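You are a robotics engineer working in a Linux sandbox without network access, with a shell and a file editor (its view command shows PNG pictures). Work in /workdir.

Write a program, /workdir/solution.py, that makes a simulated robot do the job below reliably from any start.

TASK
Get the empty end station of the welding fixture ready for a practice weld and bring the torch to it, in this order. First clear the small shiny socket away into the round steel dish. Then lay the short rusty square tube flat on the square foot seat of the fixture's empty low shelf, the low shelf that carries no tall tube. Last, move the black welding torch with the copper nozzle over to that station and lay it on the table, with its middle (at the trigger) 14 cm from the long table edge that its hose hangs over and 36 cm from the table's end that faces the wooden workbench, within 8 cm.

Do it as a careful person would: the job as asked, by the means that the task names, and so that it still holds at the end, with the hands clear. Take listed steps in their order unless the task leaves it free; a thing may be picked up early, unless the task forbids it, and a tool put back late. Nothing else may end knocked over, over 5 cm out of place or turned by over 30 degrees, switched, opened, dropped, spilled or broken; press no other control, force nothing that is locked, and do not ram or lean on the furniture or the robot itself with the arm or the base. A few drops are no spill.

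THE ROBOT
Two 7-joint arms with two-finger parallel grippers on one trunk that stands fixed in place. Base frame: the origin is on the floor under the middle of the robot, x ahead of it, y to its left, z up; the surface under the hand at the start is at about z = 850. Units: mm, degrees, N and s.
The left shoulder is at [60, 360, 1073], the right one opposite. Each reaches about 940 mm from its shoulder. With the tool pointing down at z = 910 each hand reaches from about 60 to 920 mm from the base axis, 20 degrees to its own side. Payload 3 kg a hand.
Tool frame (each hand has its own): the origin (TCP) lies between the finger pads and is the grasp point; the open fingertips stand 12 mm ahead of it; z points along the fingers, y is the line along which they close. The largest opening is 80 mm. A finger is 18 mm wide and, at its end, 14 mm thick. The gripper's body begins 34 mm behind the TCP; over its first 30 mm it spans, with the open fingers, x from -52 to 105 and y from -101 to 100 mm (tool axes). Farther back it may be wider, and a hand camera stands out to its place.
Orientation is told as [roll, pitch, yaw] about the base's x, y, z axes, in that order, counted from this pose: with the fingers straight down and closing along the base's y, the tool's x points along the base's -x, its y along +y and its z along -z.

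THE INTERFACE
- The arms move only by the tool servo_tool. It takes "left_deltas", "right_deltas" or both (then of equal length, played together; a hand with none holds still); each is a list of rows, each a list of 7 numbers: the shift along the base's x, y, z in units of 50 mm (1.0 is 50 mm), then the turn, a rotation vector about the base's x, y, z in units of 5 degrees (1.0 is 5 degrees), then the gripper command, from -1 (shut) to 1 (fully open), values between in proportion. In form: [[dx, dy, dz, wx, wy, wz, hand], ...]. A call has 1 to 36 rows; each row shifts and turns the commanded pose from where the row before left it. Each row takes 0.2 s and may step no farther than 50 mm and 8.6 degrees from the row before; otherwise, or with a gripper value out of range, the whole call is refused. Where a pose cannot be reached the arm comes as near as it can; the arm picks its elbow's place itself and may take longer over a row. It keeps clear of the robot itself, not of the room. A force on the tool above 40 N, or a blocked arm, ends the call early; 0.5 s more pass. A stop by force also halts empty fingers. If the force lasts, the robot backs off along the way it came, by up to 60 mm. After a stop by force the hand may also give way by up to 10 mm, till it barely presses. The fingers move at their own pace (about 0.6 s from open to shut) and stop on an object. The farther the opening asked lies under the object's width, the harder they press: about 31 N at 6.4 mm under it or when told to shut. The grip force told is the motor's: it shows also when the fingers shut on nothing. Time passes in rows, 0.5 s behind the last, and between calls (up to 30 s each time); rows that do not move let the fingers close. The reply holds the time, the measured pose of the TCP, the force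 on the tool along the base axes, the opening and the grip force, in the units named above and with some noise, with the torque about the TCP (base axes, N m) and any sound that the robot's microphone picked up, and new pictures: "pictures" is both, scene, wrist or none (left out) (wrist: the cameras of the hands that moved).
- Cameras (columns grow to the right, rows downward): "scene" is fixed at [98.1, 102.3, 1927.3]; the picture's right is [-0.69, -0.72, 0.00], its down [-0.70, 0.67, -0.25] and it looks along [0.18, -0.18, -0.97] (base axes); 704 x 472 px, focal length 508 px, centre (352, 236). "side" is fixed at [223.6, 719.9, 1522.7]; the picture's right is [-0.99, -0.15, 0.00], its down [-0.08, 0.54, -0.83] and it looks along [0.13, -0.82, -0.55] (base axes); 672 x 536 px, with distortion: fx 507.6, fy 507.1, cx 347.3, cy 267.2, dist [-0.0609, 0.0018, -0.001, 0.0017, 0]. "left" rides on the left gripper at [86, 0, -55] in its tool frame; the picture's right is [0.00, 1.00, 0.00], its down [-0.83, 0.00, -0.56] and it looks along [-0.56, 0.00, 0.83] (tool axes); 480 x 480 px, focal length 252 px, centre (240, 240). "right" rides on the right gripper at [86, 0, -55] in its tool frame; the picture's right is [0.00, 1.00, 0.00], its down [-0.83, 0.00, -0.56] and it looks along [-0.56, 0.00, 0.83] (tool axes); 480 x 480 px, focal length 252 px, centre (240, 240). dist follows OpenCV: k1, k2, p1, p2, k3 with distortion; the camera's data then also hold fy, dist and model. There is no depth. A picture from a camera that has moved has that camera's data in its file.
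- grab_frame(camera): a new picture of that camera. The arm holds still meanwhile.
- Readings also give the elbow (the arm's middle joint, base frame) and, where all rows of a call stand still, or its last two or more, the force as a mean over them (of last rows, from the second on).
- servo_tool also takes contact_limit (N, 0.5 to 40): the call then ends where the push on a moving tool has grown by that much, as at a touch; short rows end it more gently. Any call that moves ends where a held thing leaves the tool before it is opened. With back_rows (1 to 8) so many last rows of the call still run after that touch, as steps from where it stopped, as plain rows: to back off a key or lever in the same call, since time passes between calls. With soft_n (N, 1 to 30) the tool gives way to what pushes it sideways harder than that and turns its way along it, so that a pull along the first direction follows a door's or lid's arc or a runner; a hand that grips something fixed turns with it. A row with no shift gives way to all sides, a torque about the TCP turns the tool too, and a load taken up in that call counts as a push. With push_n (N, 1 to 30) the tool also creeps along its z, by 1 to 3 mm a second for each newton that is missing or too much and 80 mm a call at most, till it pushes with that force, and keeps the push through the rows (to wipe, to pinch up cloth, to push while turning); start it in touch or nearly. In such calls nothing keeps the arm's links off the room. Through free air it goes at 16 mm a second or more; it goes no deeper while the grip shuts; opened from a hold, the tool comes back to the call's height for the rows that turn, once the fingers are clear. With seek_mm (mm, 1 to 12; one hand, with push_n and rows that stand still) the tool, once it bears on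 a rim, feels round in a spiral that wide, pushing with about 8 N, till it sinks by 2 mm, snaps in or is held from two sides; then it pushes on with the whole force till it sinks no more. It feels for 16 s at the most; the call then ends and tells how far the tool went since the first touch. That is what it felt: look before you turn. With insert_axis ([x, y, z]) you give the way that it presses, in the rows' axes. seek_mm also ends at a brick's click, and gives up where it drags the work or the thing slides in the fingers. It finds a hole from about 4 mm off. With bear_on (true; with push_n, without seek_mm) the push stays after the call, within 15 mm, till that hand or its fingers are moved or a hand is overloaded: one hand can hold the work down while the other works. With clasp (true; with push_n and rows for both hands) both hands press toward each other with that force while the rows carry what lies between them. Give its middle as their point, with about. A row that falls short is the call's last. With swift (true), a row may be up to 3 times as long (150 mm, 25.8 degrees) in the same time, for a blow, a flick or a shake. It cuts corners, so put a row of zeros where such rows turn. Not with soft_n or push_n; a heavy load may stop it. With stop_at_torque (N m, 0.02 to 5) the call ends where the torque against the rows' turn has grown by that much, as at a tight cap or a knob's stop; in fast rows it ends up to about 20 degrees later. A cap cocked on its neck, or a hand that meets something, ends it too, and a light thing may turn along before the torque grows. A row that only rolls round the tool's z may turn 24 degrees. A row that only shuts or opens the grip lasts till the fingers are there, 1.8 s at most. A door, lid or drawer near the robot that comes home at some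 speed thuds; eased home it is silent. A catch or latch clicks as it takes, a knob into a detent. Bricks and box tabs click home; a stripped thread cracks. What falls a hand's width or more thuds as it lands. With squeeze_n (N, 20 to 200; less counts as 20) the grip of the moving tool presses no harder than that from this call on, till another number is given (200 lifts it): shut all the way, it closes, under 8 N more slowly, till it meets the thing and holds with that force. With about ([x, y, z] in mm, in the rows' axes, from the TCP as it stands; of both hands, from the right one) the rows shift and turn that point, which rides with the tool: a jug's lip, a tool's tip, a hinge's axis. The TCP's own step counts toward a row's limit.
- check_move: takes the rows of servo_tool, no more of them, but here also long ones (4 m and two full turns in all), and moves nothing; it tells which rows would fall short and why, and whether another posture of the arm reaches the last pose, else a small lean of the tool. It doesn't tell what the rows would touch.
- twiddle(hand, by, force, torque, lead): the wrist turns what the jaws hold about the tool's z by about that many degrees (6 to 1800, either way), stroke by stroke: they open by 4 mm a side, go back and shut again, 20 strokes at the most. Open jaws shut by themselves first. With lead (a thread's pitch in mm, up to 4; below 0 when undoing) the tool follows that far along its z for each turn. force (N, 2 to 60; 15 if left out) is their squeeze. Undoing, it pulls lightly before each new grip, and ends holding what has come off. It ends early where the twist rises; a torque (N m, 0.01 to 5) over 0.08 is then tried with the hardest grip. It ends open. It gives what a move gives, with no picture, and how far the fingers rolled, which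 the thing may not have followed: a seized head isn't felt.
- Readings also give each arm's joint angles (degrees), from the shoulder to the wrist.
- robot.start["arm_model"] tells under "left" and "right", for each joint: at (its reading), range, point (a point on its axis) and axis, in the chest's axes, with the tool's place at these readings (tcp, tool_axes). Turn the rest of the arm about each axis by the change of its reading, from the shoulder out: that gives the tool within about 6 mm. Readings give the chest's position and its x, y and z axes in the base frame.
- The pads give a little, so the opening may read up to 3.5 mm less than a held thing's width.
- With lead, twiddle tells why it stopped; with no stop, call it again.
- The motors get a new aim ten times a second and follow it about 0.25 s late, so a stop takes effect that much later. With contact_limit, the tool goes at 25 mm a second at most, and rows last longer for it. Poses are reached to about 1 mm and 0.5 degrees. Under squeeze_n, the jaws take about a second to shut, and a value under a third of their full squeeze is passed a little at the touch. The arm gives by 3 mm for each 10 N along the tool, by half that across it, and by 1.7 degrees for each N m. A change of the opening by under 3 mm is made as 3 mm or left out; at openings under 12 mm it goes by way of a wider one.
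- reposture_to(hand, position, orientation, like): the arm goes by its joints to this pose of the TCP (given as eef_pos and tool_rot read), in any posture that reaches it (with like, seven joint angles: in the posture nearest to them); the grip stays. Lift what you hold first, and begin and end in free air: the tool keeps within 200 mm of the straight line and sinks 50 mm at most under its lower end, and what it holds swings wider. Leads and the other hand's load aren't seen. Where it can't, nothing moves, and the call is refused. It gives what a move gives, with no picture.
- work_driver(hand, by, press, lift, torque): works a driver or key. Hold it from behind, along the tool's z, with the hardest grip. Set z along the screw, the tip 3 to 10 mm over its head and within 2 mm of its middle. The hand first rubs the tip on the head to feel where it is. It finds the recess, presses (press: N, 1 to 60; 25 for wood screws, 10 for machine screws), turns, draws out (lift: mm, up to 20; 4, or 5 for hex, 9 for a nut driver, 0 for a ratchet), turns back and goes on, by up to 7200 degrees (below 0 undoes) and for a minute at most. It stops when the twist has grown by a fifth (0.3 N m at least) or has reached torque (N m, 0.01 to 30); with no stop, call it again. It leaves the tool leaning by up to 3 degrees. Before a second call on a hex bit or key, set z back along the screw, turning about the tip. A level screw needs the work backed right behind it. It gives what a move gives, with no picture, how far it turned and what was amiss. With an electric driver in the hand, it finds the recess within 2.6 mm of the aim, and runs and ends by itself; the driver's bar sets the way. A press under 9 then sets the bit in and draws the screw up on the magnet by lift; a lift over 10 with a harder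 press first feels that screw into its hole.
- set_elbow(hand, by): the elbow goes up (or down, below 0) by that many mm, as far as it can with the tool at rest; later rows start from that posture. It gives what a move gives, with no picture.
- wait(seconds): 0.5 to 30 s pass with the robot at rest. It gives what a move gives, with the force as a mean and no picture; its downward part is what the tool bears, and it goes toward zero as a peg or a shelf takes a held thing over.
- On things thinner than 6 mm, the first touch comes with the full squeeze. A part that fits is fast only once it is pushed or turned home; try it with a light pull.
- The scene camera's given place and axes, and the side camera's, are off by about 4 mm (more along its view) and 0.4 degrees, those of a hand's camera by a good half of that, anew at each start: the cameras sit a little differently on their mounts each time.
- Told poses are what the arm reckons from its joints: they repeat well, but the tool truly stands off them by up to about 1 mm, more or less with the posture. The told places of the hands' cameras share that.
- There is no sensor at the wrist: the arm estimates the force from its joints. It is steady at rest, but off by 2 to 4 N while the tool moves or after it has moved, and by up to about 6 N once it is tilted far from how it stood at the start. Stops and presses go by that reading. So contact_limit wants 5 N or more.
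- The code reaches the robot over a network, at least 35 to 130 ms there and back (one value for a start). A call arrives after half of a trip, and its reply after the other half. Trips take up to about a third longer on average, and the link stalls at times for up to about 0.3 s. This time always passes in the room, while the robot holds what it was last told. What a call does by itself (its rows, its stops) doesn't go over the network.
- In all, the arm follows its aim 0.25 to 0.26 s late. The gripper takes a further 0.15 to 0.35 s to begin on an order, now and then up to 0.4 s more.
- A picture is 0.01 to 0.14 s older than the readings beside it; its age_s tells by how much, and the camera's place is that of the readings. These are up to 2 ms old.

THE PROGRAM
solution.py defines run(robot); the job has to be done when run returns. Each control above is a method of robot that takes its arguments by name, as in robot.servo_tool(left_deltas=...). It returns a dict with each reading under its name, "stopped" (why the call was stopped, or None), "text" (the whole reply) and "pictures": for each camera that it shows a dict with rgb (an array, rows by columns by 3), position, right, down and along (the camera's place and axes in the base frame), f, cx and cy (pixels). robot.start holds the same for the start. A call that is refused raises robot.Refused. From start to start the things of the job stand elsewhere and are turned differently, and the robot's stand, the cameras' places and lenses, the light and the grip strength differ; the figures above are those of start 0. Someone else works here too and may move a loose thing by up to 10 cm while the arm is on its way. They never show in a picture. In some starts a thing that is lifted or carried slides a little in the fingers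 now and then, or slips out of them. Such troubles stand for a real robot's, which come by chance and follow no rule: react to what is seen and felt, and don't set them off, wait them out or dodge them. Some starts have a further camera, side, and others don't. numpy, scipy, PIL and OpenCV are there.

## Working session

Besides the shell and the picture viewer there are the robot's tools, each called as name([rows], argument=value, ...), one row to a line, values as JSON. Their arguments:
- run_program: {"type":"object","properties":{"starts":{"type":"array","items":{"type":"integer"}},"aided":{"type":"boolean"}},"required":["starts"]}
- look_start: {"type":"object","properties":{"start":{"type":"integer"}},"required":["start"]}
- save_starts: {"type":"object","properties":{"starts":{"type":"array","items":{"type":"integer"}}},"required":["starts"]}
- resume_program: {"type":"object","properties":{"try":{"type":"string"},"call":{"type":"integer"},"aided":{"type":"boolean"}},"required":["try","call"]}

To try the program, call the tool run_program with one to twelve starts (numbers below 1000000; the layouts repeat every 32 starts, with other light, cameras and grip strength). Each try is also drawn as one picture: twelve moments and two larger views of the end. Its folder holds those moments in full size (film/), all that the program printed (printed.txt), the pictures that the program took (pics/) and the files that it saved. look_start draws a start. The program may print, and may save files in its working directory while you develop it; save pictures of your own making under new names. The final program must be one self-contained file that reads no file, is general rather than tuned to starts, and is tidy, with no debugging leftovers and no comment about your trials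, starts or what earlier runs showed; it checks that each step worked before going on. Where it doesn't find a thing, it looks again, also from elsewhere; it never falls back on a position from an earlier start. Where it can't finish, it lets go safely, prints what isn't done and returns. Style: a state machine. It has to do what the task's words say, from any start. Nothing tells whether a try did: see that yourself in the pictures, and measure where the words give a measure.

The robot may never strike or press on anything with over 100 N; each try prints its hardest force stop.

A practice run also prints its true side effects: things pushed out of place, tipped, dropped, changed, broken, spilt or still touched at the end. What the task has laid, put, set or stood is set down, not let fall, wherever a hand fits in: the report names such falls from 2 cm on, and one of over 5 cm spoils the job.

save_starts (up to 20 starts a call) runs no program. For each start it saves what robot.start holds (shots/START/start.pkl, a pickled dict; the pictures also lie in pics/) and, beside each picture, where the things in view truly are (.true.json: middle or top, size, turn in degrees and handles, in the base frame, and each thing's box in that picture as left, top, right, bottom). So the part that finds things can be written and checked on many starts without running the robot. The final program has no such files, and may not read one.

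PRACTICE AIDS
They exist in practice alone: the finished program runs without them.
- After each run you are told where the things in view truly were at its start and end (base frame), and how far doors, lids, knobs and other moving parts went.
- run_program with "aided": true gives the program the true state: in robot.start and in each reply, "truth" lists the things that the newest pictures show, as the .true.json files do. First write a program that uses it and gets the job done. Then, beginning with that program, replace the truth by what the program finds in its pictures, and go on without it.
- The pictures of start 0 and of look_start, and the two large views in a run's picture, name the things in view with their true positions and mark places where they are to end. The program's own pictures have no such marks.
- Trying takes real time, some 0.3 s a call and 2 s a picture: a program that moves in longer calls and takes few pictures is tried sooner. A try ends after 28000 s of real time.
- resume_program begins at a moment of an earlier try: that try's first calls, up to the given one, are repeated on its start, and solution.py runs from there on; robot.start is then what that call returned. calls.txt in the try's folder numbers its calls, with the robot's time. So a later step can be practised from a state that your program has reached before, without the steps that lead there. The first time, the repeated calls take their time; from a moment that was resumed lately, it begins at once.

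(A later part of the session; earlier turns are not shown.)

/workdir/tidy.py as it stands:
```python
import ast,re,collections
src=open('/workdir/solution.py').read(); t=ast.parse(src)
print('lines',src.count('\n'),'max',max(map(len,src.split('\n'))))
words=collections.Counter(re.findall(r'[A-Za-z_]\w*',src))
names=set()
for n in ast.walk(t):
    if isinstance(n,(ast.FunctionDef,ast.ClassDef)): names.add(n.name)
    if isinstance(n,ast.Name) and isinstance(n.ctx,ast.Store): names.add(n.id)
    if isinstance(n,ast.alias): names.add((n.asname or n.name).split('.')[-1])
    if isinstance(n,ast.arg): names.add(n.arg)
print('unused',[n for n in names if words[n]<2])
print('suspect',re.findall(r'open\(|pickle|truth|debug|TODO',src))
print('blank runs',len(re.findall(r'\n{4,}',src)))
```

run_program(starts=[40013,41326,42639,43952,45265,46578,47891,49204,50517,51830,53143,54456])

```text
start 40013: the program ran to its end; ended at 384 s after 234 calls; force stops 0; side effects: none; picture: runs/028_start40013/film.png
truly, at the start (base frame, mm): socket middle [342.0, -119.0, 864.0], turned -142.0 degrees; steel parts dish middle [389.0, -320.0, 871.0], turned -69.0 degrees; rusty tube end middle [417.0, -183.0, 863.0], turned -5.0 degrees; left foot seat top [696.0, -218.0, 1045.0], turned 90.0 degrees; welding torch middle [413.0, 54.0, 868.0], turned 90.0 degrees; welding table rear corner top [435.0, -240.0, 850.0], turned 90.0 degrees; middle clamp bar middle [736.0, 62.0, 1182.0], turned to 0.0 degrees (shut -1.0, open 82.0); mitred upright middle [696.0, 319.0, 1299.0], turned -90.0 degrees; left clamp lever middle [721.0, -397.0, 1381.0], turned to -0.0 degrees (shut 0.0, open 58.0); welding fixture middle [713.0, 52.0, 1156.0], turned 90.0 degrees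; middle clamp lever middle [872.0, 62.0, 1168.0], turned to -0.0 degrees (shut 0.0, open 58.0); foot plate middle [691.0, 326.0, 1048.0], turned 90.0 degrees
truly, at the end (base frame, mm): socket middle [391.0, -321.0, 878.0], turned -141.0 degrees; steel parts dish middle [389.0, -320.0, 871.0], turned -69.0 degrees; rusty tube end middle [697.0, -217.0, 1058.0], turned 0.0 degrees; left foot seat top [696.0, -218.0, 1045.0], turned 90.0 degrees; welding torch middle [438.0, -94.0, 868.0], turned 74.0 degrees; welding table rear corner top [435.0, -240.0, 850.0], turned 90.0 degrees; torch trigger middle [411.0, -69.0, 868.0], slid to -0.0 (shut 0.0, open 5.0); gas nozzle middle [565.0, -224.0, 868.0], turned 74.0 degrees; knurled table bolt middle [675.0, -125.0, 862.0], turned 90.0 degrees; welding fixture middle [713.0, 52.0, 1156.0], turned 90.0 degrees; middle clamp bar middle [736.0, 62.0, 1182.0], turned to -0.0 degrees (shut -1.0, open 82.0); knurled table bolt middle [775.0, -175.0, 862.0], turned 90.0 degrees; left clamp lever middle [721.0, -397.0, 1381.0], turned to 0.0 degrees (shut 0.0, open 58.0)
truly, parts that move: middle clamp bar turns from -1 (shut) to 82 (open) degrees: 0 at the start, 0 to 0 on the way, -0 at the end; left clamp lever turns from 0 (shut) to 58 (open) degrees: -0 at the start, -0 to -0 on the way, 0 at the end; middle clamp lever turns from 0 (shut) to 58 (open) degrees: -0 at the start, -0 to -0 on the way, -0 at the end; torch trigger slides from 0 (shut) to 5 (open) mm: -0 at the start, -0 to -0 on the way, -0 at the end
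pick_tube: the tube does not show where it was seen
Done.

start 41326: the program ran to its end; ended at 289 s after 166 calls; force stops 0; side effects: none; picture: runs/028_start41326/film.png
truly, at the start (base frame, mm): socket middle [377.0, -106.0, 864.0], turned 119.0 degrees; steel parts dish middle [502.0, -284.0, 871.0], turned -18.0 degrees; rusty tube end middle [466.0, -114.0, 863.0], turned -146.0 degrees; left foot seat top [746.0, -118.0, 1045.0], turned 90.0 degrees; welding torch middle [463.0, 154.0, 868.0], turned 90.0 degrees; welding table rear corner top [485.0, -140.0, 850.0], turned 90.0 degrees; left clamp lever middle [771.0, -297.0, 1381.0], turned to -0.0 degrees (shut 0.0, open 58.0); left push clamp plunger middle [739.0, -170.0, 1336.0], slid to 12.1 (shut -1.0, open 14.0); left push clamp lever middle [779.0, -186.0, 1336.0], turned to 98.0 degrees (shut 0.0, open 98.0); left clamp bar middle [787.0, -162.0, 1381.0], turned to 0.0 degrees (shut -1.0, open 82.0); middle clamp bar middle [786.0, 162.0, 1182.0], turned to 0.0 degrees (shut -1.0, open 82.0); welding fixture middle [763.0, 152.0, 1156.0], turned 90.0 degrees; mitred upright middle [746.0, 419.0, 1299.0], turned -90.0 degrees; torch trigger middle [430.0, 171.0, 867.0], slid to -0.0 (shut 0.0, open 5.0)
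truly, at the end (base frame, mm): socket middle [501.0, -284.0, 878.0], turned 120.0 degrees; steel parts dish middle [502.0, -284.0, 871.0], turned -18.0 degrees; rusty tube end middle [748.0, -117.0, 1058.0], turned 0.0 degrees; left foot seat top [746.0, -118.0, 1045.0], turned 90.0 degrees; welding torch middle [488.0, 6.0, 868.0], turned 74.0 degrees; welding table rear corner top [485.0, -140.0, 850.0], turned 90.0 degrees; torch trigger middle [460.0, 31.0, 868.0], slid to -0.0 (shut 0.0, open 5.0); gas nozzle middle [614.0, -124.0, 868.0], turned 74.0 degrees; knurled table bolt middle [725.0, -25.0, 862.0], turned 90.0 degrees; left push clamp plunger middle [739.0, -170.0, 1336.0], slid to 12.1 (shut -1.0, open 14.0); welding fixture middle [763.0, 152.0, 1156.0], turned 90.0 degrees; left push clamp lever middle [779.0, -186.0, 1336.0], turned to 98.0 degrees (shut 0.0, open 98.0); middle clamp bar middle [786.0, 162.0, 1182.0], turned to -0.0 degrees (shut -1.0, open 82.0); left clamp bar middle [787.0, -162.0, 1381.0], turned to -0.0 degrees (shut -1.0, open 82.0); knurled table bolt middle [825.0, -75.0, 862.0], turned 90.0 degrees; left clamp lever middle [771.0, -297.0, 1381.0], turned to 0.0 degrees (shut 0.0, open 58.0)
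truly, parts that move: left clamp lever turns from 0 (shut) to 58 (open) degrees: -0 at the start, -0 to -0 on the way, 0 at the end; left push clamp plunger slides from -1 (shut) to 14 (open) mm: 12.1 at the start, 12.1 to 12.1 on the way, 12.1 at the end; left push clamp lever turns from 0 (shut) to 98 (open) degrees: 98 at the start, 98 to 98 on the way, 98 at the end; left clamp bar turns from -1 (shut) to 82 (open) degrees: 0 at the start, 0 to 0 on the way, -0 at the end; middle clamp bar turns from -1 (shut) to 82 (open) degrees: 0 at the start, 0 to 0 on the way, -0 at the end; torch trigger slides from 0 (shut) to 5 (open) mm: -0 at the start, -0 to -0 on the way, -0 at the end; middle clamp lever turns from 0 (shut) to 58 (open) degrees: -0 at the start, -0 to -0 on the way, -0 at the end
Done.

start 42639: the program ran to its end; ended at 298 s after 170 calls; force stops 0; side effects: none; picture: runs/028_start42639/film.png
truly, at the start (base frame, mm): socket middle [410.0, -15.0, 864.0], turned -106.0 degrees; steel parts dish middle [445.0, -229.0, 871.0], turned -80.0 degrees; rusty tube end middle [473.0, -18.0, 863.0], turned -104.0 degrees; left foot seat top [696.0, -68.0, 1045.0], turned 90.0 degrees; welding torch middle [413.0, 204.0, 868.0], turned 90.0 degrees; welding table rear corner top [435.0, -90.0, 850.0], turned 90.0 degrees; left clamp bar middle [737.0, -112.0, 1381.0], turned to 0.0 degrees (shut -1.0, open 82.0); middle clamp bar middle [736.0, 212.0, 1182.0], turned to 0.0 degrees (shut -1.0, open 82.0); mitred upright middle [696.0, 469.0, 1299.0], turned -90.0 degrees; welding fixture middle [713.0, 202.0, 1156.0], turned 90.0 degrees; right clamp bar middle [737.0, 510.0, 1387.0], turned to 0.0 degrees (shut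 -1.0, open 82.0); middle clamp lever middle [872.0, 212.0, 1168.0], turned to -0.0 degrees (shut 0.0, open 58.0); foot plate middle [691.0, 476.0, 1048.0], turned 90.0 degrees
truly, at the end (base frame, mm): socket middle [444.0, -230.0, 878.0], turned -107.0 degrees; steel parts dish middle [445.0, -229.0, 871.0], turned -80.0 degrees; rusty tube end middle [698.0, -68.0, 1058.0], turned -180.0 degrees; left foot seat top [696.0, -68.0, 1045.0], turned 90.0 degrees; welding torch middle [438.0, 56.0, 868.0], turned 74.0 degrees; welding table rear corner top [435.0, -90.0, 850.0], turned 90.0 degrees; torch trigger middle [411.0, 81.0, 868.0], slid to -0.0 (shut 0.0, open 5.0); gas nozzle middle [565.0, -74.0, 868.0], turned 74.0 degrees; knurled table bolt middle [675.0, 25.0, 862.0], turned 90.0 degrees; welding fixture middle [713.0, 202.0, 1156.0], turned 90.0 degrees; middle clamp bar middle [736.0, 212.0, 1182.0], turned to -0.0 degrees (shut -1.0, open 82.0); mitred upright middle [696.0, 469.0, 1299.0], turned -90.0 degrees; left clamp bar middle [737.0, -112.0, 1381.0], turned to -0.0 degrees (shut -1.0, open 82.0); knurled table bolt middle [775.0, -25.0, 862.0], turned 90.0 degrees; right clamp lever middle [721.0, 645.0, 1387.0], turned to -0.0 degrees (shut 0.0, open 58.0)
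truly, parts that move: left clamp bar turns from -1 (shut) to 82 (open) degrees: 0 at the start, 0 to 0 on the way, -0 at the end; middle clamp bar turns from -1 (shut) to 82 (open) degrees: 0 at the start, 0 to 0 on the way, -0 at the end; right clamp bar turns from -1 (shut) to 82 (open) degrees: 0 at the start, 0 to 0 on the way, 0 at the end; middle clamp lever turns from 0 (shut) to 58 (open) degrees: -0 at the start, -0 to -0 on the way, -0 at the end; right clamp lever turns from 0 (shut) to 58 (open) degrees: -0 at the start, -0 to -0 on the way, -0 at the end; torch trigger slides from 0 (shut) to 5 (open) mm: -0 at the start, -0 to -0 on the way, -0 at the end
Done.

start 43952: the program ran to its end; ended at 311 s after 195 calls; force stops 0; side effects: none; picture: runs/028_start43952/film.png
truly, at the start (base frame, mm): socket middle [494.0, -331.0, 864.0], turned 176.0 degrees; steel parts dish middle [351.0, -345.0, 871.0], turned -134.0 degrees; rusty tube end middle [307.0, -175.0, 863.0], turned 32.0 degrees; left foot seat top [646.0, -218.0, 1045.0], turned 90.0 degrees; welding torch middle [353.0, 34.0, 868.0], turned 79.0 degrees; welding table rear corner top [385.0, -240.0, 850.0], turned 90.0 degrees; middle clamp bar middle [686.0, 62.0, 1182.0], turned to 0.0 degrees (shut -1.0, open 82.0); welding fixture middle [663.0, 52.0, 1156.0], turned 90.0 degrees; left clamp lever middle [672.0, -396.0, 1381.0], turned to -0.0 degrees (shut 0.0, open 58.0); left push clamp plunger middle [639.0, -270.0, 1336.0], slid to 12.1 (shut -1.0, open 14.0); left push clamp lever middle [679.0, -286.0, 1336.0], turned to 98.0 degrees (shut 0.0, open 98.0); middle clamp lever middle [822.0, 62.0, 1168.0], turned to -0.0 degrees (shut 0.0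, open 58.0); left clamp bar middle [687.0, -262.0, 1381.0], turned to 0.0 degrees (shut -1.0, open 82.0); gas nozzle middle [491.0, -83.0, 872.0], turned 79.0 degrees; knurled table bolt middle [625.0, -125.0, 862.0], turned 90.0 degrees; foot plate middle [641.0, 326.0, 1048.0], turned 90.0 degrees
truly, at the end (base frame, mm): socket middle [348.0, -345.0, 878.0], turned 173.0 degrees; steel parts dish middle [351.0, -345.0, 871.0], turned -134.0 degrees; rusty tube end middle [648.0, -217.0, 1058.0], turned -180.0 degrees; left foot seat top [646.0, -218.0, 1045.0], turned 90.0 degrees; welding torch middle [388.0, -94.0, 868.0], turned 73.0 degrees; welding table rear corner top [385.0, -240.0, 850.0], turned 90.0 degrees; torch trigger middle [361.0, -69.0, 868.0], slid to -0.0 (shut 0.0, open 5.0); gas nozzle middle [513.0, -225.0, 868.0], turned 73.0 degrees; knurled table bolt middle [625.0, -125.0, 862.0], turned 90.0 degrees; left push clamp plunger middle [639.0, -270.0, 1336.0], slid to 12.1 (shut -1.0, open 14.0); welding fixture middle [663.0, 52.0, 1156.0], turned 90.0 degrees; left push clamp lever middle [679.0, -286.0, 1336.0], turned to 98.0 degrees (shut 0.0, open 98.0); middle clamp bar middle [686.0, 62.0, 1182.0], turned to -0.0 degrees (shut -1.0, open 82.0); left clamp bar middle [687.0, -262.0, 1381.0], turned to -0.0 degrees (shut -1.0, open 82.0); knurled table bolt middle [725.0, -175.0, 862.0], turned 90.0 degrees; crossbar middle [416.0, 639.0, 863.0], turned 177.0 degrees
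truly, parts that move: middle clamp bar turns from -1 (shut) to 82 (open) degrees: 0 at the start, 0 to 0 on the way, -0 at the end; left clamp lever turns from 0 (shut) to 58 (open) degrees: -0 at the start, -0 to -0 on the way, 0 at the end; left push clamp plunger slides from -1 (shut) to 14 (open) mm: 12.1 at the start, 12.1 to 12.1 on the way, 12.1 at the end; left push clamp lever turns from 0 (shut) to 98 (open) degrees: 98 at the start, 98 to 98 on the way, 98 at the end; middle clamp lever turns from 0 (shut) to 58 (open) degrees: -0 at the start, -0 to -0 on the way, -0 at the end; left clamp bar turns from -1 (shut) to 82 (open) degrees: 0 at the start, 0 to 0 on the way, -0 at the end; torch trigger slides from 0 (shut) to 5 (open) mm: -0 at the start, -0 to -0 on the way, -0 at the end
pick_socket: the socket does not show where it was seen
Done.

start 45265: the program ran to its end; ended at 282 s after 167 calls; force stops 0; side effects: none; picture: runs/028_start45265/film.png
truly, at the start (base frame, mm): socket middle [386.0, 68.0, 864.0], turned -26.0 degrees; steel parts dish middle [411.0, -242.0, 871.0], turned 174.0 degrees; rusty tube end middle [466.0, 8.0, 863.0], turned 83.0 degrees; left foot seat top [696.0, -68.0, 1045.0], turned 90.0 degrees; welding torch middle [413.0, 204.0, 868.0], turned 90.0 degrees; welding table rear corner top [435.0, -90.0, 850.0], turned 90.0 degrees; middle clamp bar middle [736.0, 212.0, 1182.0], turned to 0.0 degrees (shut -1.0, open 82.0); welding fixture middle [713.0, 202.0, 1156.0], turned 90.0 degrees; mitred upright middle [696.0, 469.0, 1299.0], turned -90.0 degrees; middle clamp lever middle [872.0, 212.0, 1168.0], turned to -0.0 degrees (shut 0.0, open 58.0); left clamp lever middle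 [721.0, -246.0, 1381.0], turned to -0.0 degrees (shut 0.0, open 58.0); left push clamp lever middle [729.0, -136.0, 1336.0], turned to 98.0 degrees (shut 0.0, open 98.0); foot plate middle [691.0, 476.0, 1048.0], turned 90.0 degrees; left clamp bar middle [737.0, -112.0, 1381.0], turned to 0.0 degrees (shut -1.0, open 82.0); right clamp bar middle [737.0, 510.0, 1387.0], turned to 0.0 degrees (shut -1.0, open 82.0); right push clamp lever middle [703.0, 586.0, 1335.0], turned to 0.0 degrees (shut 0.0, open 98.0)
truly, at the end (base frame, mm): socket middle [410.0, -242.0, 878.0], turned -26.0 degrees; steel parts dish middle [411.0, -242.0, 871.0], turned 174.0 degrees; rusty tube end middle [697.0, -66.0, 1058.0], turned 180.0 degrees; left foot seat top [696.0, -68.0, 1045.0], turned 90.0 degrees; welding torch middle [440.0, 55.0, 868.0], turned 73.0 degrees; welding table rear corner top [435.0, -90.0, 850.0], turned 90.0 degrees; torch trigger middle [413.0, 80.0, 868.0], slid to -0.0 (shut 0.0, open 5.0); gas nozzle middle [566.0, -76.0, 868.0], turned 73.0 degrees; knurled table bolt middle [675.0, 25.0, 862.0], turned 90.0 degrees; welding fixture middle [713.0, 202.0, 1156.0], turned 90.0 degrees; left push clamp lever middle [729.0, -136.0, 1336.0], turned to 98.0 degrees (shut 0.0, open 98.0); middle clamp bar middle [736.0, 212.0, 1182.0], turned to -0.0 degrees (shut -1.0, open 82.0); mitred upright middle [696.0, 469.0, 1299.0], turned -90.0 degrees; right push clamp lever middle [703.0, 586.0, 1335.0], turned to 0.0 degrees (shut 0.0, open 98.0); left clamp bar middle [737.0, -112.0, 1381.0], turned to -0.0 degrees (shut -1.0, open 82.0); knurled table bolt middle [775.0, -25.0, 862.0], turned 90.0 degrees
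truly, parts that move: middle clamp bar turns from -1 (shut) to 82 (open) degrees: 0 at the start, 0 to 0 on the way, -0 at the end; middle clamp lever turns from 0 (shut) to 58 (open) degrees: -0 at the start, -0 to -0 on the way, -0 at the end; left clamp lever turns from 0 (shut) to 58 (open) degrees: -0 at the start, -0 to -0 on the way, 0 at the end; left push clamp lever turns from 0 (shut) to 98 (open) degrees: 98 at the start, 98 to 98 on the way, 98 at the end; left clamp bar turns from -1 (shut) to 82 (open) degrees: 0 at the start, 0 to 0 on the way, -0 at the end; right clamp bar turns from -1 (shut) to 82 (open) degrees: 0 at the start, 0 to 0 on the way, 0 at the end; right push clamp lever turns from 0 (shut) to 98 (open) degrees: 0 at the start, 0 to 0 on the way, 0 at the end; torch trigger slides from 0 (shut) to 5 (open) mm: -0 at the start, -0 to -0 on the way, -0 at the end
Done.

start 46578: the program ran to its end; ended at 397 s after 225 calls; force stops 0; side effects: none; picture: runs/028_start46578/film.png
truly, at the start (base frame, mm): socket middle [415.0, -185.0, 864.0], turned -96.0 degrees; steel parts dish middle [335.0, -323.0, 871.0], turned -70.0 degrees; rusty tube end middle [351.0, -104.0, 863.0], turned -96.0 degrees; left foot seat top [646.0, -218.0, 1045.0], turned 90.0 degrees; welding torch middle [353.0, 34.0, 868.0], turned 79.0 degrees; welding table rear corner top [385.0, -240.0, 850.0], turned 90.0 degrees; middle clamp bar middle [686.0, 62.0, 1182.0], turned to 0.0 degrees (shut -1.0, open 82.0); left clamp lever middle [672.0, -396.0, 1381.0], turned to -0.0 degrees (shut 0.0, open 58.0); welding fixture middle [663.0, 52.0, 1156.0], turned 90.0 degrees; left clamp bar middle [687.0, -262.0, 1381.0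], turned to 0.0 degrees (shut -1.0, open 82.0); middle clamp lever middle [822.0, 62.0, 1168.0], turned to -0.0 degrees (shut 0.0, open 58.0); mitred upright middle [646.0, 319.0, 1299.0], turned -90.0 degrees; foot plate middle [641.0, 326.0, 1048.0], turned 90.0 degrees; gas nozzle middle [491.0, -83.0, 872.0], turned 79.0 degrees; knurled table bolt middle [625.0, 175.0, 862.0], turned 90.0 degrees; knurled table bolt middle [625.0, -125.0, 862.0], turned 90.0 degrees
truly, at the end (base frame, mm): socket middle [332.0, -322.0, 872.0], turned -1.0 degrees; steel parts dish middle [335.0, -323.0, 871.0], turned -70.0 degrees; rusty tube end middle [649.0, -218.0, 1058.0], turned 0.0 degrees; left foot seat top [646.0, -218.0, 1045.0], turned 90.0 degrees; welding torch middle [390.0, -100.0, 868.0], turned 73.0 degrees; welding table rear corner top [385.0, -240.0, 850.0], turned 90.0 degrees; torch trigger middle [363.0, -74.0, 868.0], slid to -0.0 (shut 0.0, open 5.0); gas nozzle middle [516.0, -231.0, 868.0], turned 73.0 degrees; knurled table bolt middle [625.0, -125.0, 862.0], turned 90.0 degrees; welding fixture middle [663.0, 52.0, 1156.0], turned 90.0 degrees; middle clamp bar middle [686.0, 62.0, 1182.0], turned to -0.0 degrees (shut -1.0, open 82.0); left clamp bar middle [687.0, -262.0, 1381.0], turned to -0.0 degrees (shut -1.0, open 82.0); knurled table bolt middle [725.0, -175.0, 862.0], turned 90.0 degrees; mitred upright middle [646.0, 319.0, 1299.0], turned -90.0 degrees; left clamp lever middle [672.0, -396.0, 1381.0], turned to 0.0 degrees (shut 0.0, open 58.0)
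truly, parts that move: middle clamp bar turns from -1 (shut) to 82 (open) degrees: 0 at the start, 0 to 0 on the way, -0 at the end; left clamp lever turns from 0 (shut) to 58 (open) degrees: -0 at the start, -0 to -0 on the way, 0 at the end; left clamp bar turns from -1 (shut) to 82 (open) degrees: 0 at the start, 0 to 0 on the way, -0 at the end; middle clamp lever turns from 0 (shut) to 58 (open) degrees: -0 at the start, -0 to -0 on the way, -0 at the end; torch trigger slides from 0 (shut) to 5 (open) mm: -0 at the start, -0 to -0 on the way, -0 at the end
place_socket: the move was stopped (stopped in row 3 (right hand): the held thing left the tool; the commanded pose is now the measured one)
pick_tube: the tube does not show where it was seen
Done.

start 47891: the program ran to its end; ended at 344 s after 204 calls; force stops 0; side effects: none; picture: runs/028_start47891/film.png
truly, at the start (base frame, mm): socket middle [407.0, -91.0, 864.0], turned -60.0 degrees; steel parts dish middle [420.0, -322.0, 871.0], turned 6.0 degrees; rusty tube end middle [381.0, -190.0, 863.0], turned -166.0 degrees; left foot seat top [646.0, -218.0, 1045.0], turned 90.0 degrees; welding torch middle [353.0, 34.0, 868.0], turned 79.0 degrees; welding table rear corner top [385.0, -240.0, 850.0], turned 90.0 degrees; left push clamp lever middle [679.0, -286.0, 1336.0], turned to 98.0 degrees (shut 0.0, open 98.0); left clamp lever middle [671.0, -397.0, 1381.0], turned to -0.0 degrees (shut 0.0, open 58.0); middle clamp bar middle [686.0, 62.0, 1182.0], turned to 0.0 degrees (shut -1.0, open 82.0); left clamp bar middle [687.0, -262.0, 1381.0], turned to 0.0 degrees (shut -1.0, open 82.0); mitred upright middle [646.0, 319.0, 1299.0], turned -90.0 degrees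; welding fixture middle [663.0, 52.0, 1156.0], turned 90.0 degrees; middle clamp lever middle [822.0, 62.0, 1168.0], turned to -0.0 degrees (shut 0.0, open 58.0); foot plate middle [641.0, 326.0, 1048.0], turned 90.0 degrees
truly, at the end (base frame, mm): socket middle [417.0, -324.0, 878.0], turned -59.0 degrees; steel parts dish middle [420.0, -322.0, 871.0], turned 6.0 degrees; rusty tube end middle [648.0, -217.0, 1058.0], turned 0.0 degrees; left foot seat top [646.0, -218.0, 1045.0], turned 90.0 degrees; welding torch middle [389.0, -93.0, 868.0], turned 74.0 degrees; welding table rear corner top [385.0, -240.0, 850.0], turned 90.0 degrees; torch trigger middle [361.0, -68.0, 868.0], slid to -0.0 (shut 0.0, open 5.0); gas nozzle middle [515.0, -223.0, 868.0], turned 74.0 degrees; knurled table bolt middle [625.0, -125.0, 862.0], turned 90.0 degrees; welding fixture middle [663.0, 52.0, 1156.0], turned 90.0 degrees; left push clamp lever middle [679.0, -286.0, 1336.0], turned to 98.0 degrees (shut 0.0, open 98.0); middle clamp bar middle [686.0, 62.0, 1182.0], turned to -0.0 degrees (shut -1.0, open 82.0); left clamp bar middle [687.0, -262.0, 1381.0], turned to -0.0 degrees (shut -1.0, open 82.0); knurled table bolt middle [725.0, -175.0, 862.0], turned 90.0 degrees; mitred upright middle [646.0, 319.0, 1299.0], turned -90.0 degrees; crossbar middle [416.0, 639.0, 863.0], turned 177.0 degrees
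truly, parts that move: left push clamp lever turns from 0 (shut) to 98 (open) degrees: 98 at the start, 98 to 98 on the way, 98 at the end; left clamp lever turns from 0 (shut) to 58 (open) degrees: -0 at the start, -0 to -0 on the way, 0 at the end; middle clamp bar turns from -1 (shut) to 82 (open) degrees: 0 at the start, 0 to 0 on the way, -0 at the end; left clamp bar turns from -1 (shut) to 82 (open) degrees: 0 at the start, 0 to 0 on the way, -0 at the end; middle clamp lever turns from 0 (shut) to 58 (open) degrees: -0 at the start, -0 to -0 on the way, -0 at the end; torch trigger slides from 0 (shut) to 5 (open) mm: -0 at the start, -0 to -0 on the way, -0 at the end
Done.

start 49204: the program ran to its end; ended at 308 s after 171 calls; force stops 0; side effects: none; picture: runs/028_start49204/film.png
truly, at the start (base frame, mm): socket middle [308.0, -235.0, 864.0], turned -158.0 degrees; steel parts dish middle [391.0, -379.0, 871.0], turned -120.0 degrees; rusty tube end middle [451.0, -127.0, 863.0], turned 140.0 degrees; left foot seat top [646.0, -218.0, 1045.0], turned 90.0 degrees; welding torch middle [355.0, 39.0, 868.0], turned 82.0 degrees; welding table rear corner top [385.0, -240.0, 850.0], turned 90.0 degrees; middle clamp bar middle [686.0, 62.0, 1182.0], turned to 0.0 degrees (shut -1.0, open 82.0); left clamp lever middle [672.0, -396.0, 1381.0], turned to -0.0 degrees (shut 0.0, open 58.0); welding fixture middle [663.0, 52.0, 1156.0], turned 90.0 degrees; left push clamp lever middle [679.0, -286.0, 1336.0], turned to 98.0 degrees (shut 0.0, open 98.0); middle clamp lever middle [822.0, 62.0, 1168.0], turned to -0.0 degrees (shut 0.0, open 58.0); left clamp bar middle [687.0, -262.0, 1381.0], turned to 0.0 degrees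 (shut -1.0, open 82.0); mitred upright middle [646.0, 319.0, 1299.0], turned -90.0 degrees; foot plate middle [641.0, 326.0, 1048.0], turned 90.0 degrees; gas nozzle middle [500.0, -70.0, 872.0], turned 82.0 degrees; knurled table bolt middle [625.0, 175.0, 862.0], turned 90.0 degrees
truly, at the end (base frame, mm): socket middle [391.0, -378.0, 878.0], turned -174.0 degrees; steel parts dish middle [391.0, -379.0, 871.0], turned -120.0 degrees; rusty tube end middle [645.0, -217.0, 1058.0], turned -180.0 degrees; left foot seat top [646.0, -218.0, 1045.0], turned 90.0 degrees; welding torch middle [388.0, -94.0, 868.0], turned 73.0 degrees; welding table rear corner top [385.0, -240.0, 850.0], turned 90.0 degrees; torch trigger middle [361.0, -68.0, 868.0], slid to -0.0 (shut 0.0, open 5.0); gas nozzle middle [513.0, -225.0, 868.0], turned 73.0 degrees; knurled table bolt middle [625.0, -125.0, 862.0], turned 90.0 degrees; welding fixture middle [663.0, 52.0, 1156.0], turned 90.0 degrees; left push clamp lever middle [679.0, -286.0, 1336.0], turned to 98.0 degrees (shut 0.0, open 98.0); middle clamp bar middle [686.0, 62.0, 1182.0], turned to -0.0 degrees (shut -1.0, open 82.0); left clamp bar middle [687.0, -262.0, 1381.0], turned to -0.0 degrees (shut -1.0, open 82.0); knurled table bolt middle [725.0, -175.0, 862.0], turned 90.0 degrees; mitred upright middle [646.0, 319.0, 1299.0], turned -90.0 degrees; crossbar middle [416.0, 639.0, 863.0], turned 177.0 degrees
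truly, parts that move: middle clamp bar turns from -1 (shut) to 82 (open) degrees: 0 at the start, 0 to 0 on the way, -0 at the end; left clamp lever turns from 0 (shut) to 58 (open) degrees: -0 at the start, -0 to -0 on the way, 0 at the end; left push clamp lever turns from 0 (shut) to 98 (open) degrees: 98 at the start, 98 to 98 on the way, 98 at the end; middle clamp lever turns from 0 (shut) to 58 (open) degrees: -0 at the start, -0 to -0 on the way, -0 at the end; left clamp bar turns from -1 (shut) to 82 (open) degrees: 0 at the start, 0 to 0 on the way, -0 at the end; torch trigger slides from 0 (shut) to 5 (open) mm: -0 at the start, -0 to -0 on the way, -0 at the end
Done.

start 50517: the program ran to its end; ended at 300 s after 168 calls; force stops 0; side effects: none; picture: runs/028_start50517/film.png
truly, at the start (base frame, mm): socket middle [324.0, -323.0, 864.0], turned -7.0 degrees; steel parts dish middle [449.0, -377.0, 871.0], turned -167.0 degrees; rusty tube end middle [393.0, -191.0, 863.0], turned -150.0 degrees; left foot seat top [696.0, -218.0, 1045.0], turned 90.0 degrees; welding torch middle [413.0, 54.0, 868.0], turned 90.0 degrees; welding table rear corner top [435.0, -240.0, 850.0], turned 90.0 degrees; middle clamp bar middle [736.0, 62.0, 1182.0], turned to 0.0 degrees (shut -1.0, open 82.0); welding fixture middle [713.0, 52.0, 1156.0], turned 90.0 degrees; left push clamp plunger middle [689.0, -270.0, 1336.0], slid to 12.1 (shut -1.0, open 14.0); left push clamp lever middle [729.0, -286.0, 1336.0], turned to 98.0 degrees (shut 0.0, open 98.0); mitred upright middle [696.0, 319.0, 1299.0], turned -90.0 degrees; left clamp bar middle [737.0, -262.0, 1381.0], turned to 0.0 degrees (shut -1.0, open 82.0); middle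 clamp lever middle [872.0, 62.0, 1168.0], turned to -0.0 degrees (shut 0.0, open 58.0); gas nozzle middle [571.0, -36.0, 872.0], turned 90.0 degrees; torch trigger middle [380.0, 71.0, 867.0], slid to -0.0 (shut 0.0, open 5.0); foot plate middle [691.0, 326.0, 1048.0], turned 90.0 degrees
truly, at the end (base frame, mm): socket middle [449.0, -378.0, 878.0], turned 8.0 degrees; steel parts dish middle [449.0, -377.0, 871.0], turned -167.0 degrees; rusty tube end middle [697.0, -217.0, 1058.0], turned 0.0 degrees; left foot seat top [696.0, -218.0, 1045.0], turned 90.0 degrees; welding torch middle [439.0, -95.0, 868.0], turned 74.0 degrees; welding table rear corner top [435.0, -240.0, 850.0], turned 90.0 degrees; torch trigger middle [412.0, -69.0, 868.0], slid to -0.0 (shut 0.0, open 5.0); gas nozzle middle [565.0, -225.0, 868.0], turned 74.0 degrees; knurled table bolt middle [675.0, -125.0, 862.0], turned 90.0 degrees; left push clamp plunger middle [689.0, -270.0, 1336.0], slid to 12.1 (shut -1.0, open 14.0); welding fixture middle [713.0, 52.0, 1156.0], turned 90.0 degrees; left push clamp lever middle [729.0, -286.0, 1336.0], turned to 98.0 degrees (shut 0.0, open 98.0); middle clamp bar middle [736.0, 62.0, 1182.0], turned to -0.0 degrees (shut -1.0, open 82.0); left clamp bar middle [737.0, -262.0, 1381.0], turned to -0.0 degrees (shut -1.0, open 82.0); knurled table bolt middle [775.0, -175.0, 862.0], turned 90.0 degrees
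truly, parts that move: middle clamp bar turns from -1 (shut) to 82 (open) degrees: 0 at the start, 0 to 0 on the way, -0 at the end; left push clamp plunger slides from -1 (shut) to 14 (open) mm: 12.1 at the start, 12.1 to 12.1 on the way, 12.1 at the end; left push clamp lever turns from 0 (shut) to 98 (open) degrees: 98 at the start, 98 to 98 on the way, 98 at the end; left clamp bar turns from -1 (shut) to 82 (open) degrees: 0 at the start, 0 to 0 on the way, -0 at the end; middle clamp lever turns from 0 (shut) to 58 (open) degrees: -0 at the start, -0 to -0 on the way, -0 at the end; torch trigger slides from 0 (shut) to 5 (open) mm: -0 at the start, -0 to -0 on the way, -0 at the end
Done.

start 51830: the program ran to its end; ended at 291 s after 166 calls; force stops 0; side effects: none; picture: runs/028_start51830/film.png
truly, at the start (base frame, mm): socket middle [335.0, -220.0, 864.0], turned -160.0 degrees; steel parts dish middle [399.0, -344.0, 871.0], turned -14.0 degrees; rusty tube end middle [288.0, -127.0, 863.0], turned -113.0 degrees; left foot seat top [646.0, -218.0, 1045.0], turned 90.0 degrees; welding torch middle [353.0, 34.0, 868.0], turned 79.0 degrees; welding table rear corner top [385.0, -240.0, 850.0], turned 90.0 degrees; middle clamp bar middle [686.0, 62.0, 1182.0], turned to 0.0 degrees (shut -1.0, open 82.0); left push clamp lever middle [679.0, -286.0, 1336.0], turned to 98.0 degrees (shut 0.0, open 98.0); welding fixture middle [663.0, 52.0, 1156.0], turned 90.0 degrees; left clamp bar middle [687.0, -262.0, 1381.0], turned to 0.0 degrees (shut -1.0, open 82.0); mitred upright middle [646.0, 319.0, 1299.0], turned -90.0 degrees; middle clamp lever middle [822.0, 62.0, 1168.0], turned to -0.0 degrees (shut 0.0, open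 58.0); foot plate middle [641.0, 326.0, 1048.0], turned 90.0 degrees; gas nozzle middle [491.0, -83.0, 872.0], turned 79.0 degrees; torch trigger middle [323.0, 57.0, 867.0], slid to -0.0 (shut 0.0, open 5.0)
truly, at the end (base frame, mm): socket middle [397.0, -344.0, 878.0], turned -161.0 degrees; steel parts dish middle [399.0, -344.0, 871.0], turned -14.0 degrees; rusty tube end middle [647.0, -217.0, 1058.0], turned 0.0 degrees; left foot seat top [646.0, -218.0, 1045.0], turned 90.0 degrees; welding torch middle [389.0, -94.0, 868.0], turned 74.0 degrees; welding table rear corner top [385.0, -240.0, 850.0], turned 90.0 degrees; torch trigger middle [361.0, -68.0, 868.0], slid to -0.0 (shut 0.0, open 5.0); gas nozzle middle [516.0, -223.0, 868.0], turned 74.0 degrees; knurled table bolt middle [625.0, -125.0, 862.0], turned 90.0 degrees; welding fixture middle [663.0, 52.0, 1156.0], turned 90.0 degrees; left push clamp lever middle [679.0, -286.0, 1336.0], turned to 98.0 degrees (shut 0.0, open 98.0); middle clamp bar middle [686.0, 62.0, 1182.0], turned to -0.0 degrees (shut -1.0, open 82.0); left clamp bar middle [687.0, -262.0, 1381.0], turned to -0.0 degrees (shut -1.0, open 82.0); knurled table bolt middle [725.0, -175.0, 862.0], turned 90.0 degrees; mitred upright middle [646.0, 319.0, 1299.0], turned -90.0 degrees; crossbar middle [416.0, 639.0, 863.0], turned 177.0 degrees
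truly, parts that move: middle clamp bar turns from -1 (shut) to 82 (open) degrees: 0 at the start, 0 to 0 on the way, -0 at the end; left push clamp lever turns from 0 (shut) to 98 (open) degrees: 98 at the start, 98 to 98 on the way, 98 at the end; left clamp bar turns from -1 (shut) to 82 (open) degrees: 0 at the start, 0 to 0 on the way, -0 at the end; middle clamp lever turns from 0 (shut) to 58 (open) degrees: -0 at the start, -0 to -0 on the way, -0 at the end; torch trigger slides from 0 (shut) to 5 (open) mm: -0 at the start, -0 to -0 on the way, -0 at the end
Done.

start 53143: the program ran to its end; ended at 324 s after 192 calls; force stops 0; side effects: none; picture: runs/028_start53143/film.png
truly, at the start (base frame, mm): socket middle [304.0, -192.0, 864.0], turned -126.0 degrees; steel parts dish middle [343.0, -314.0, 871.0], turned -94.0 degrees; rusty tube end middle [286.0, -106.0, 863.0], turned 155.0 degrees; left foot seat top [646.0, -218.0, 1045.0], turned 90.0 degrees; welding torch middle [353.0, 34.0, 868.0], turned 79.0 degrees; welding table rear corner top [385.0, -240.0, 850.0], turned 90.0 degrees; middle clamp bar middle [686.0, 62.0, 1182.0], turned to 0.0 degrees (shut -1.0, open 82.0); welding fixture middle [663.0, 52.0, 1156.0], turned 90.0 degrees; left clamp bar middle [687.0, -262.0, 1381.0], turned to 0.0 degrees (shut -1.0, open 82.0); mitred upright middle [646.0, 319.0, 1299.0], turned -90.0 degrees; middle clamp lever middle [822.0, 62.0, 1168.0], turned to -0.0 degrees (shut 0.0, open 58.0); foot plate middle [641.0, 326.0, 1048.0], turned 90.0 degrees; gas nozzle middle [491.0, -83.0, 872.0], turned 79.0 degrees; torch trigger middle [323.0, 57.0, 867.0], slid to -0.0 (shut 0.0, open 5.0)
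truly, at the end (base frame, mm): socket middle [338.0, -314.0, 878.0], turned 176.0 degrees; steel parts dish middle [343.0, -314.0, 871.0], turned -94.0 degrees; rusty tube end middle [647.0, -218.0, 1058.0], turned 0.0 degrees; left foot seat top [646.0, -218.0, 1045.0], turned 90.0 degrees; welding torch middle [389.0, -94.0, 868.0], turned 74.0 degrees; welding table rear corner top [385.0, -240.0, 850.0], turned 90.0 degrees; torch trigger middle [361.0, -68.0, 868.0], slid to -0.0 (shut 0.0, open 5.0); gas nozzle middle [516.0, -223.0, 868.0], turned 74.0 degrees; knurled table bolt middle [625.0, -125.0, 862.0], turned 90.0 degrees; welding fixture middle [663.0, 52.0, 1156.0], turned 90.0 degrees; middle clamp bar middle [686.0, 62.0, 1182.0], turned to -0.0 degrees (shut -1.0, open 82.0); left clamp bar middle [687.0, -262.0, 1381.0], turned to -0.0 degrees (shut -1.0, open 82.0); knurled table bolt middle [725.0, -175.0, 862.0], turned 90.0 degrees; mitred upright middle [646.0, 319.0, 1299.0], turned -90.0 degrees; crossbar middle [416.0, 639.0, 863.0], turned 177.0 degrees; crossbar middle [420.0, 668.0, 863.0], turned 177.0 degrees
truly, parts that move: middle clamp bar turns from -1 (shut) to 82 (open) degrees: 0 at the start, 0 to 0 on the way, -0 at the end; left clamp bar turns from -1 (shut) to 82 (open) degrees: 0 at the start, 0 to 0 on the way, -0 at the end; middle clamp lever turns from 0 (shut) to 58 (open) degrees: -0 at the start, -0 to -0 on the way, -0 at the end; torch trigger slides from 0 (shut) to 5 (open) mm: -0 at the start, -0 to -0 on the way, -0 at the end
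pick_socket: the socket does not show where it was seen
Done.

start 54456: the program ran to its end; ended at 436 s after 265 calls; force stops 0; side effects: none; picture: runs/028_start54456/film.png
truly, at the start (base frame, mm): socket middle [388.0, -131.0, 864.0], turned -171.0 degrees; steel parts dish middle [394.0, -433.0, 871.0], turned -174.0 degrees; rusty tube end middle [273.0, -212.0, 863.0], turned -61.0 degrees; left foot seat top [646.0, -268.0, 1045.0], turned 90.0 degrees; welding torch middle [349.0, -20.0, 868.0], turned 77.0 degrees; welding table rear corner top [385.0, -290.0, 850.0], turned 90.0 degrees; left clamp lever middle [672.0, -446.0, 1381.0], turned to -0.0 degrees (shut 0.0, open 58.0); middle clamp bar middle [686.0, 12.0, 1182.0], turned to 0.0 degrees (shut -1.0, open 82.0); left push clamp lever middle [679.0, -336.0, 1336.0], turned to 98.0 degrees (shut 0.0, open 98.0); left clamp bar middle [687.0, -312.0, 1381.0], turned to 0.0 degrees (shut -1.0, open 82.0); welding fixture middle [663.0, 2.0, 1156.0], turned 90.0 degrees; mitred upright middle [646.0, 269.0, 1299.0], turned -90.0 degrees
truly, at the end (base frame, mm): socket middle [395.0, -433.0, 878.0], turned -177.0 degrees; steel parts dish middle [394.0, -433.0, 871.0], turned -174.0 degrees; rusty tube end middle [647.0, -268.0, 1058.0], turned -180.0 degrees; left foot seat top [646.0, -268.0, 1045.0], turned 90.0 degrees; welding torch middle [388.0, -144.0, 868.0], turned 74.0 degrees; welding table rear corner top [385.0, -290.0, 850.0], turned 90.0 degrees; torch trigger middle [360.0, -119.0, 868.0], slid to -0.0 (shut 0.0, open 5.0); gas nozzle middle [514.0, -275.0, 868.0], turned 74.0 degrees; knurled table bolt middle [625.0, -175.0, 862.0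], turned 90.0 degrees; welding fixture middle [663.0, 2.0, 1156.0], turned 90.0 degrees; left push clamp lever middle [679.0, -336.0, 1336.0], turned to 98.0 degrees (shut 0.0, open 98.0); middle clamp bar middle [686.0, 12.0, 1182.0], turned to -0.0 degrees (shut -1.0, open 82.0); left clamp bar middle [687.0, -312.0, 1381.0], turned to -0.0 degrees (shut -1.0, open 82.0); knurled table bolt middle [725.0, -225.0, 862.0], turned 90.0 degrees; crossbar middle [416.0, 589.0, 863.0], turned 177.0 degrees; left clamp lever middle [672.0, -446.0, 1381.0], turned to 0.0 degrees (shut 0.0, open 58.0)
truly, parts that move: left clamp lever turns from 0 (shut) to 58 (open) degrees: -0 at the start, -0 to -0 on the way, 0 at the end; middle clamp bar turns from -1 (shut) to 82 (open) degrees: 0 at the start, 0 to 0 on the way, -0 at the end; left push clamp lever turns from 0 (shut) to 98 (open) degrees: 98 at the start, 98 to 98 on the way, 98 at the end; left clamp bar turns from -1 (shut) to 82 (open) degrees: 0 at the start, 0 to 0 on the way, -0 at the end; torch trigger slides from 0 (shut) to 5 (open) mm: -0 at the start, -0 to -0 on the way, -0 at the end; middle clamp lever turns from 0 (shut) to 58 (open) degrees: -0 at the start, -0 to -0 on the way, -0 at the end
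place_socket: the move was stopped (stopped in row 10 (right hand): the held thing left the tool; the commanded pose is now the measured one)
pick_socket: the socket does not show where it was seen
place_tube: the move was stopped (stopped in row 11 (right hand): the held thing left the tool; the commanded pose is now the measured one)
Done.
```

View /workdir/runs/028_start54456/film.png

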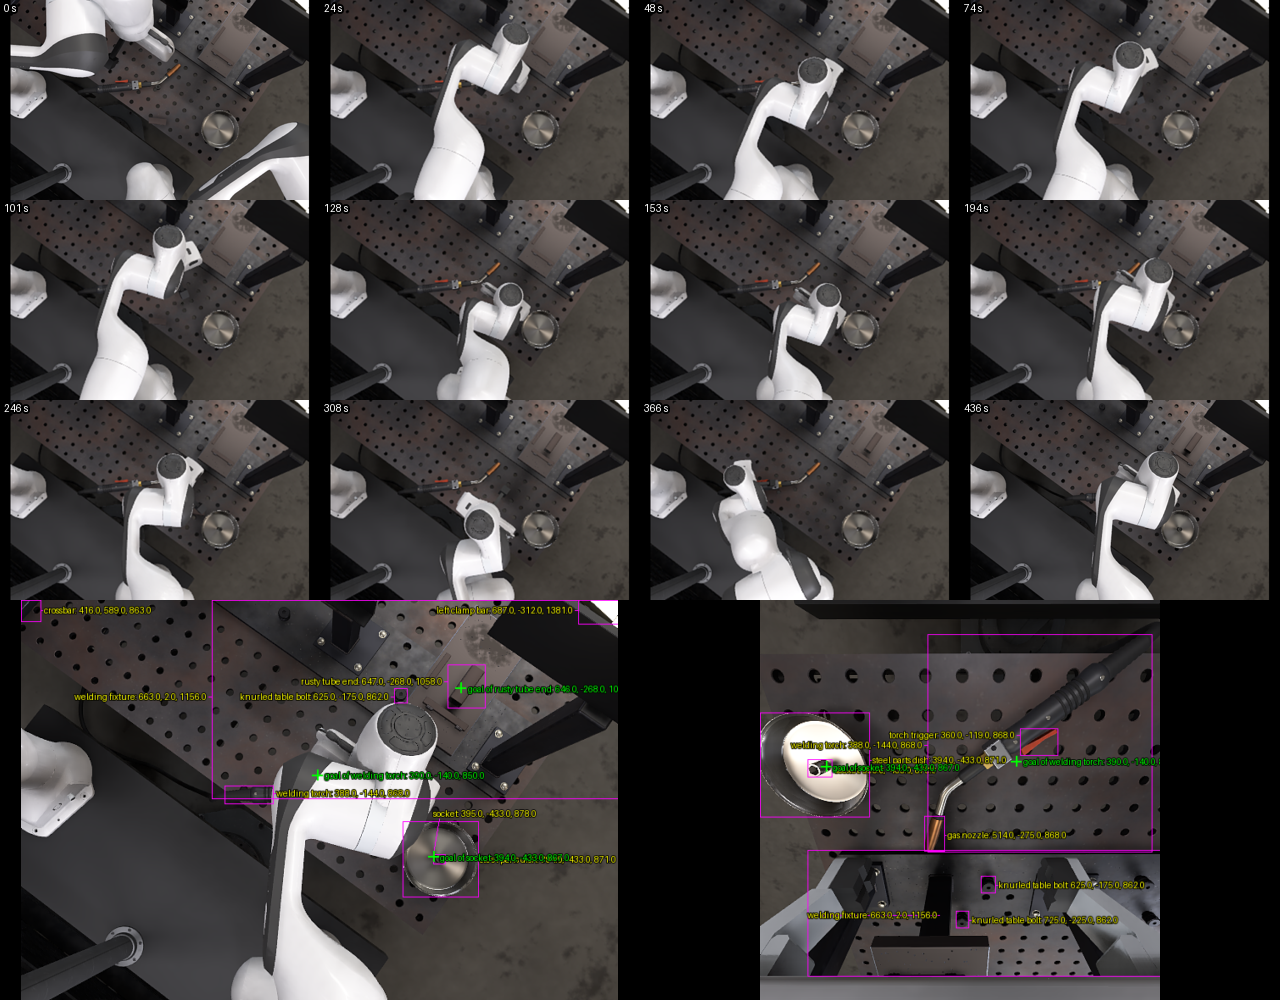

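```bash
cd /workdir && md5sum solution.py final_v4.py runs/028_start54456/solution.py && python tidy.py && grep -n "#" solution.py | grep -v -- "-----" | cut -c1-150
```

```text
7bfdb4445eb230950ae823cf6ca01d5f  solution.py
7bfdb4445eb230950ae823cf6ca01d5f  final_v4.py
7bfdb4445eb230950ae823cf6ca01d5f  runs/028_start54456/solution.py
lines 1323 max 120
unused []
suspect []
blank runs 0
24:HOSE_HEADING = -52.0    # the way in which its hose lets the torch lie at the station
30:# The torch, from the point of its handle's axis beside the trigger; x runs toward the neck.
36:TORCH_RODS = [  # from, to, radius: handle, trigger, sleeve, neck, bend, nozzle
40:# The fixture as boxes (low corner, high corner), from the middle of the empty station's seat.
45:    ((-64, -45, 0), (-52, 44, 8)),            # front stop bar
46:    ((-41, 50, 0), (34, 60, 8)),              # side stop bar
47:    ((-81, -205, -195), (125, 745, -185)),    # base plate
48:    ((-62, -205, -185), (70, -108, -160)),    # foot of the tall post
49:    ((-42, -180, -185), (10, -132, 275)),     # tall post
50:    ((-34, -235, 243), (60, 33, 420)),        # clamp head over the seat
51:    ((-35, -24, -185), (12, 24, -11)),        # leg of the shelf
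52:    ((-35, 80, -185), (-7, 106, -158)),       # knurled bolt
53:    ((-35, 195, -185), (100, 315, -160)),     # foot of the middle station
54:    ((-8, 232, -185), (42, 282, 50)),         # its leg
55:    ((-36, 190, 45), (210, 360, 170)),        # its shelf and clamp
56:    ((-126, 468, -11), (137, 595, 15)),       # the other low shelf
57:    ((-42, 495, -185), (60, 750, 505))]       # the tall tube, its post and clamp head
118:LEVEL_BASE = Frame(np.array([0.0, 0.0, TABLE_HEIGHT]))    # the base frame, raised to the table's top
150:    box_points((-20, -101, -62), (20, 101, -34), 13),    # gripper's body, lower part
151:    box_points((-31, -102, -100), (31, 102, -62), 20),   # and upper part
152:    box_points((-52, -19, -85), (-28, 19, -41)),         # box on its back
153:    box_points((72, -13, -86), (110, 13, -47)),          # camera
154:    box_points((30, -6, -92), (72, 6, -70)),             # camera's bracket
155:    box_points((-35, -89, -152), (35, -40, -104)),       # guiding grip on the wrist
327:WORK_AREA = (0, 0), (315, 620)    # the table in front of the fixture
731:        self.yaw = self.reading("tool_rot")[2]    # in the base frame, counted past full turns
910:SURVEY_ROUNDS = [  # the camera's height, the hand's yaw and lean, and the places from which the camera looks
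915:SLIDE = 23.0    # how far a thing may sag in the fingers and still be held
927:        self.held = None      # the name of the thing in the hand
928:        self.picked = None    # that thing as it lay, and the grasp that took it
929:        self.doubted = None   # where a look before a grasp did not show the thing
930:        self.failed = []      # the poses of grasps that came to nothing
931:        self.hitches = 0      # setbacks since the held thing was taken
1128:        if name == "tube":    # the fingers have squared it up
```

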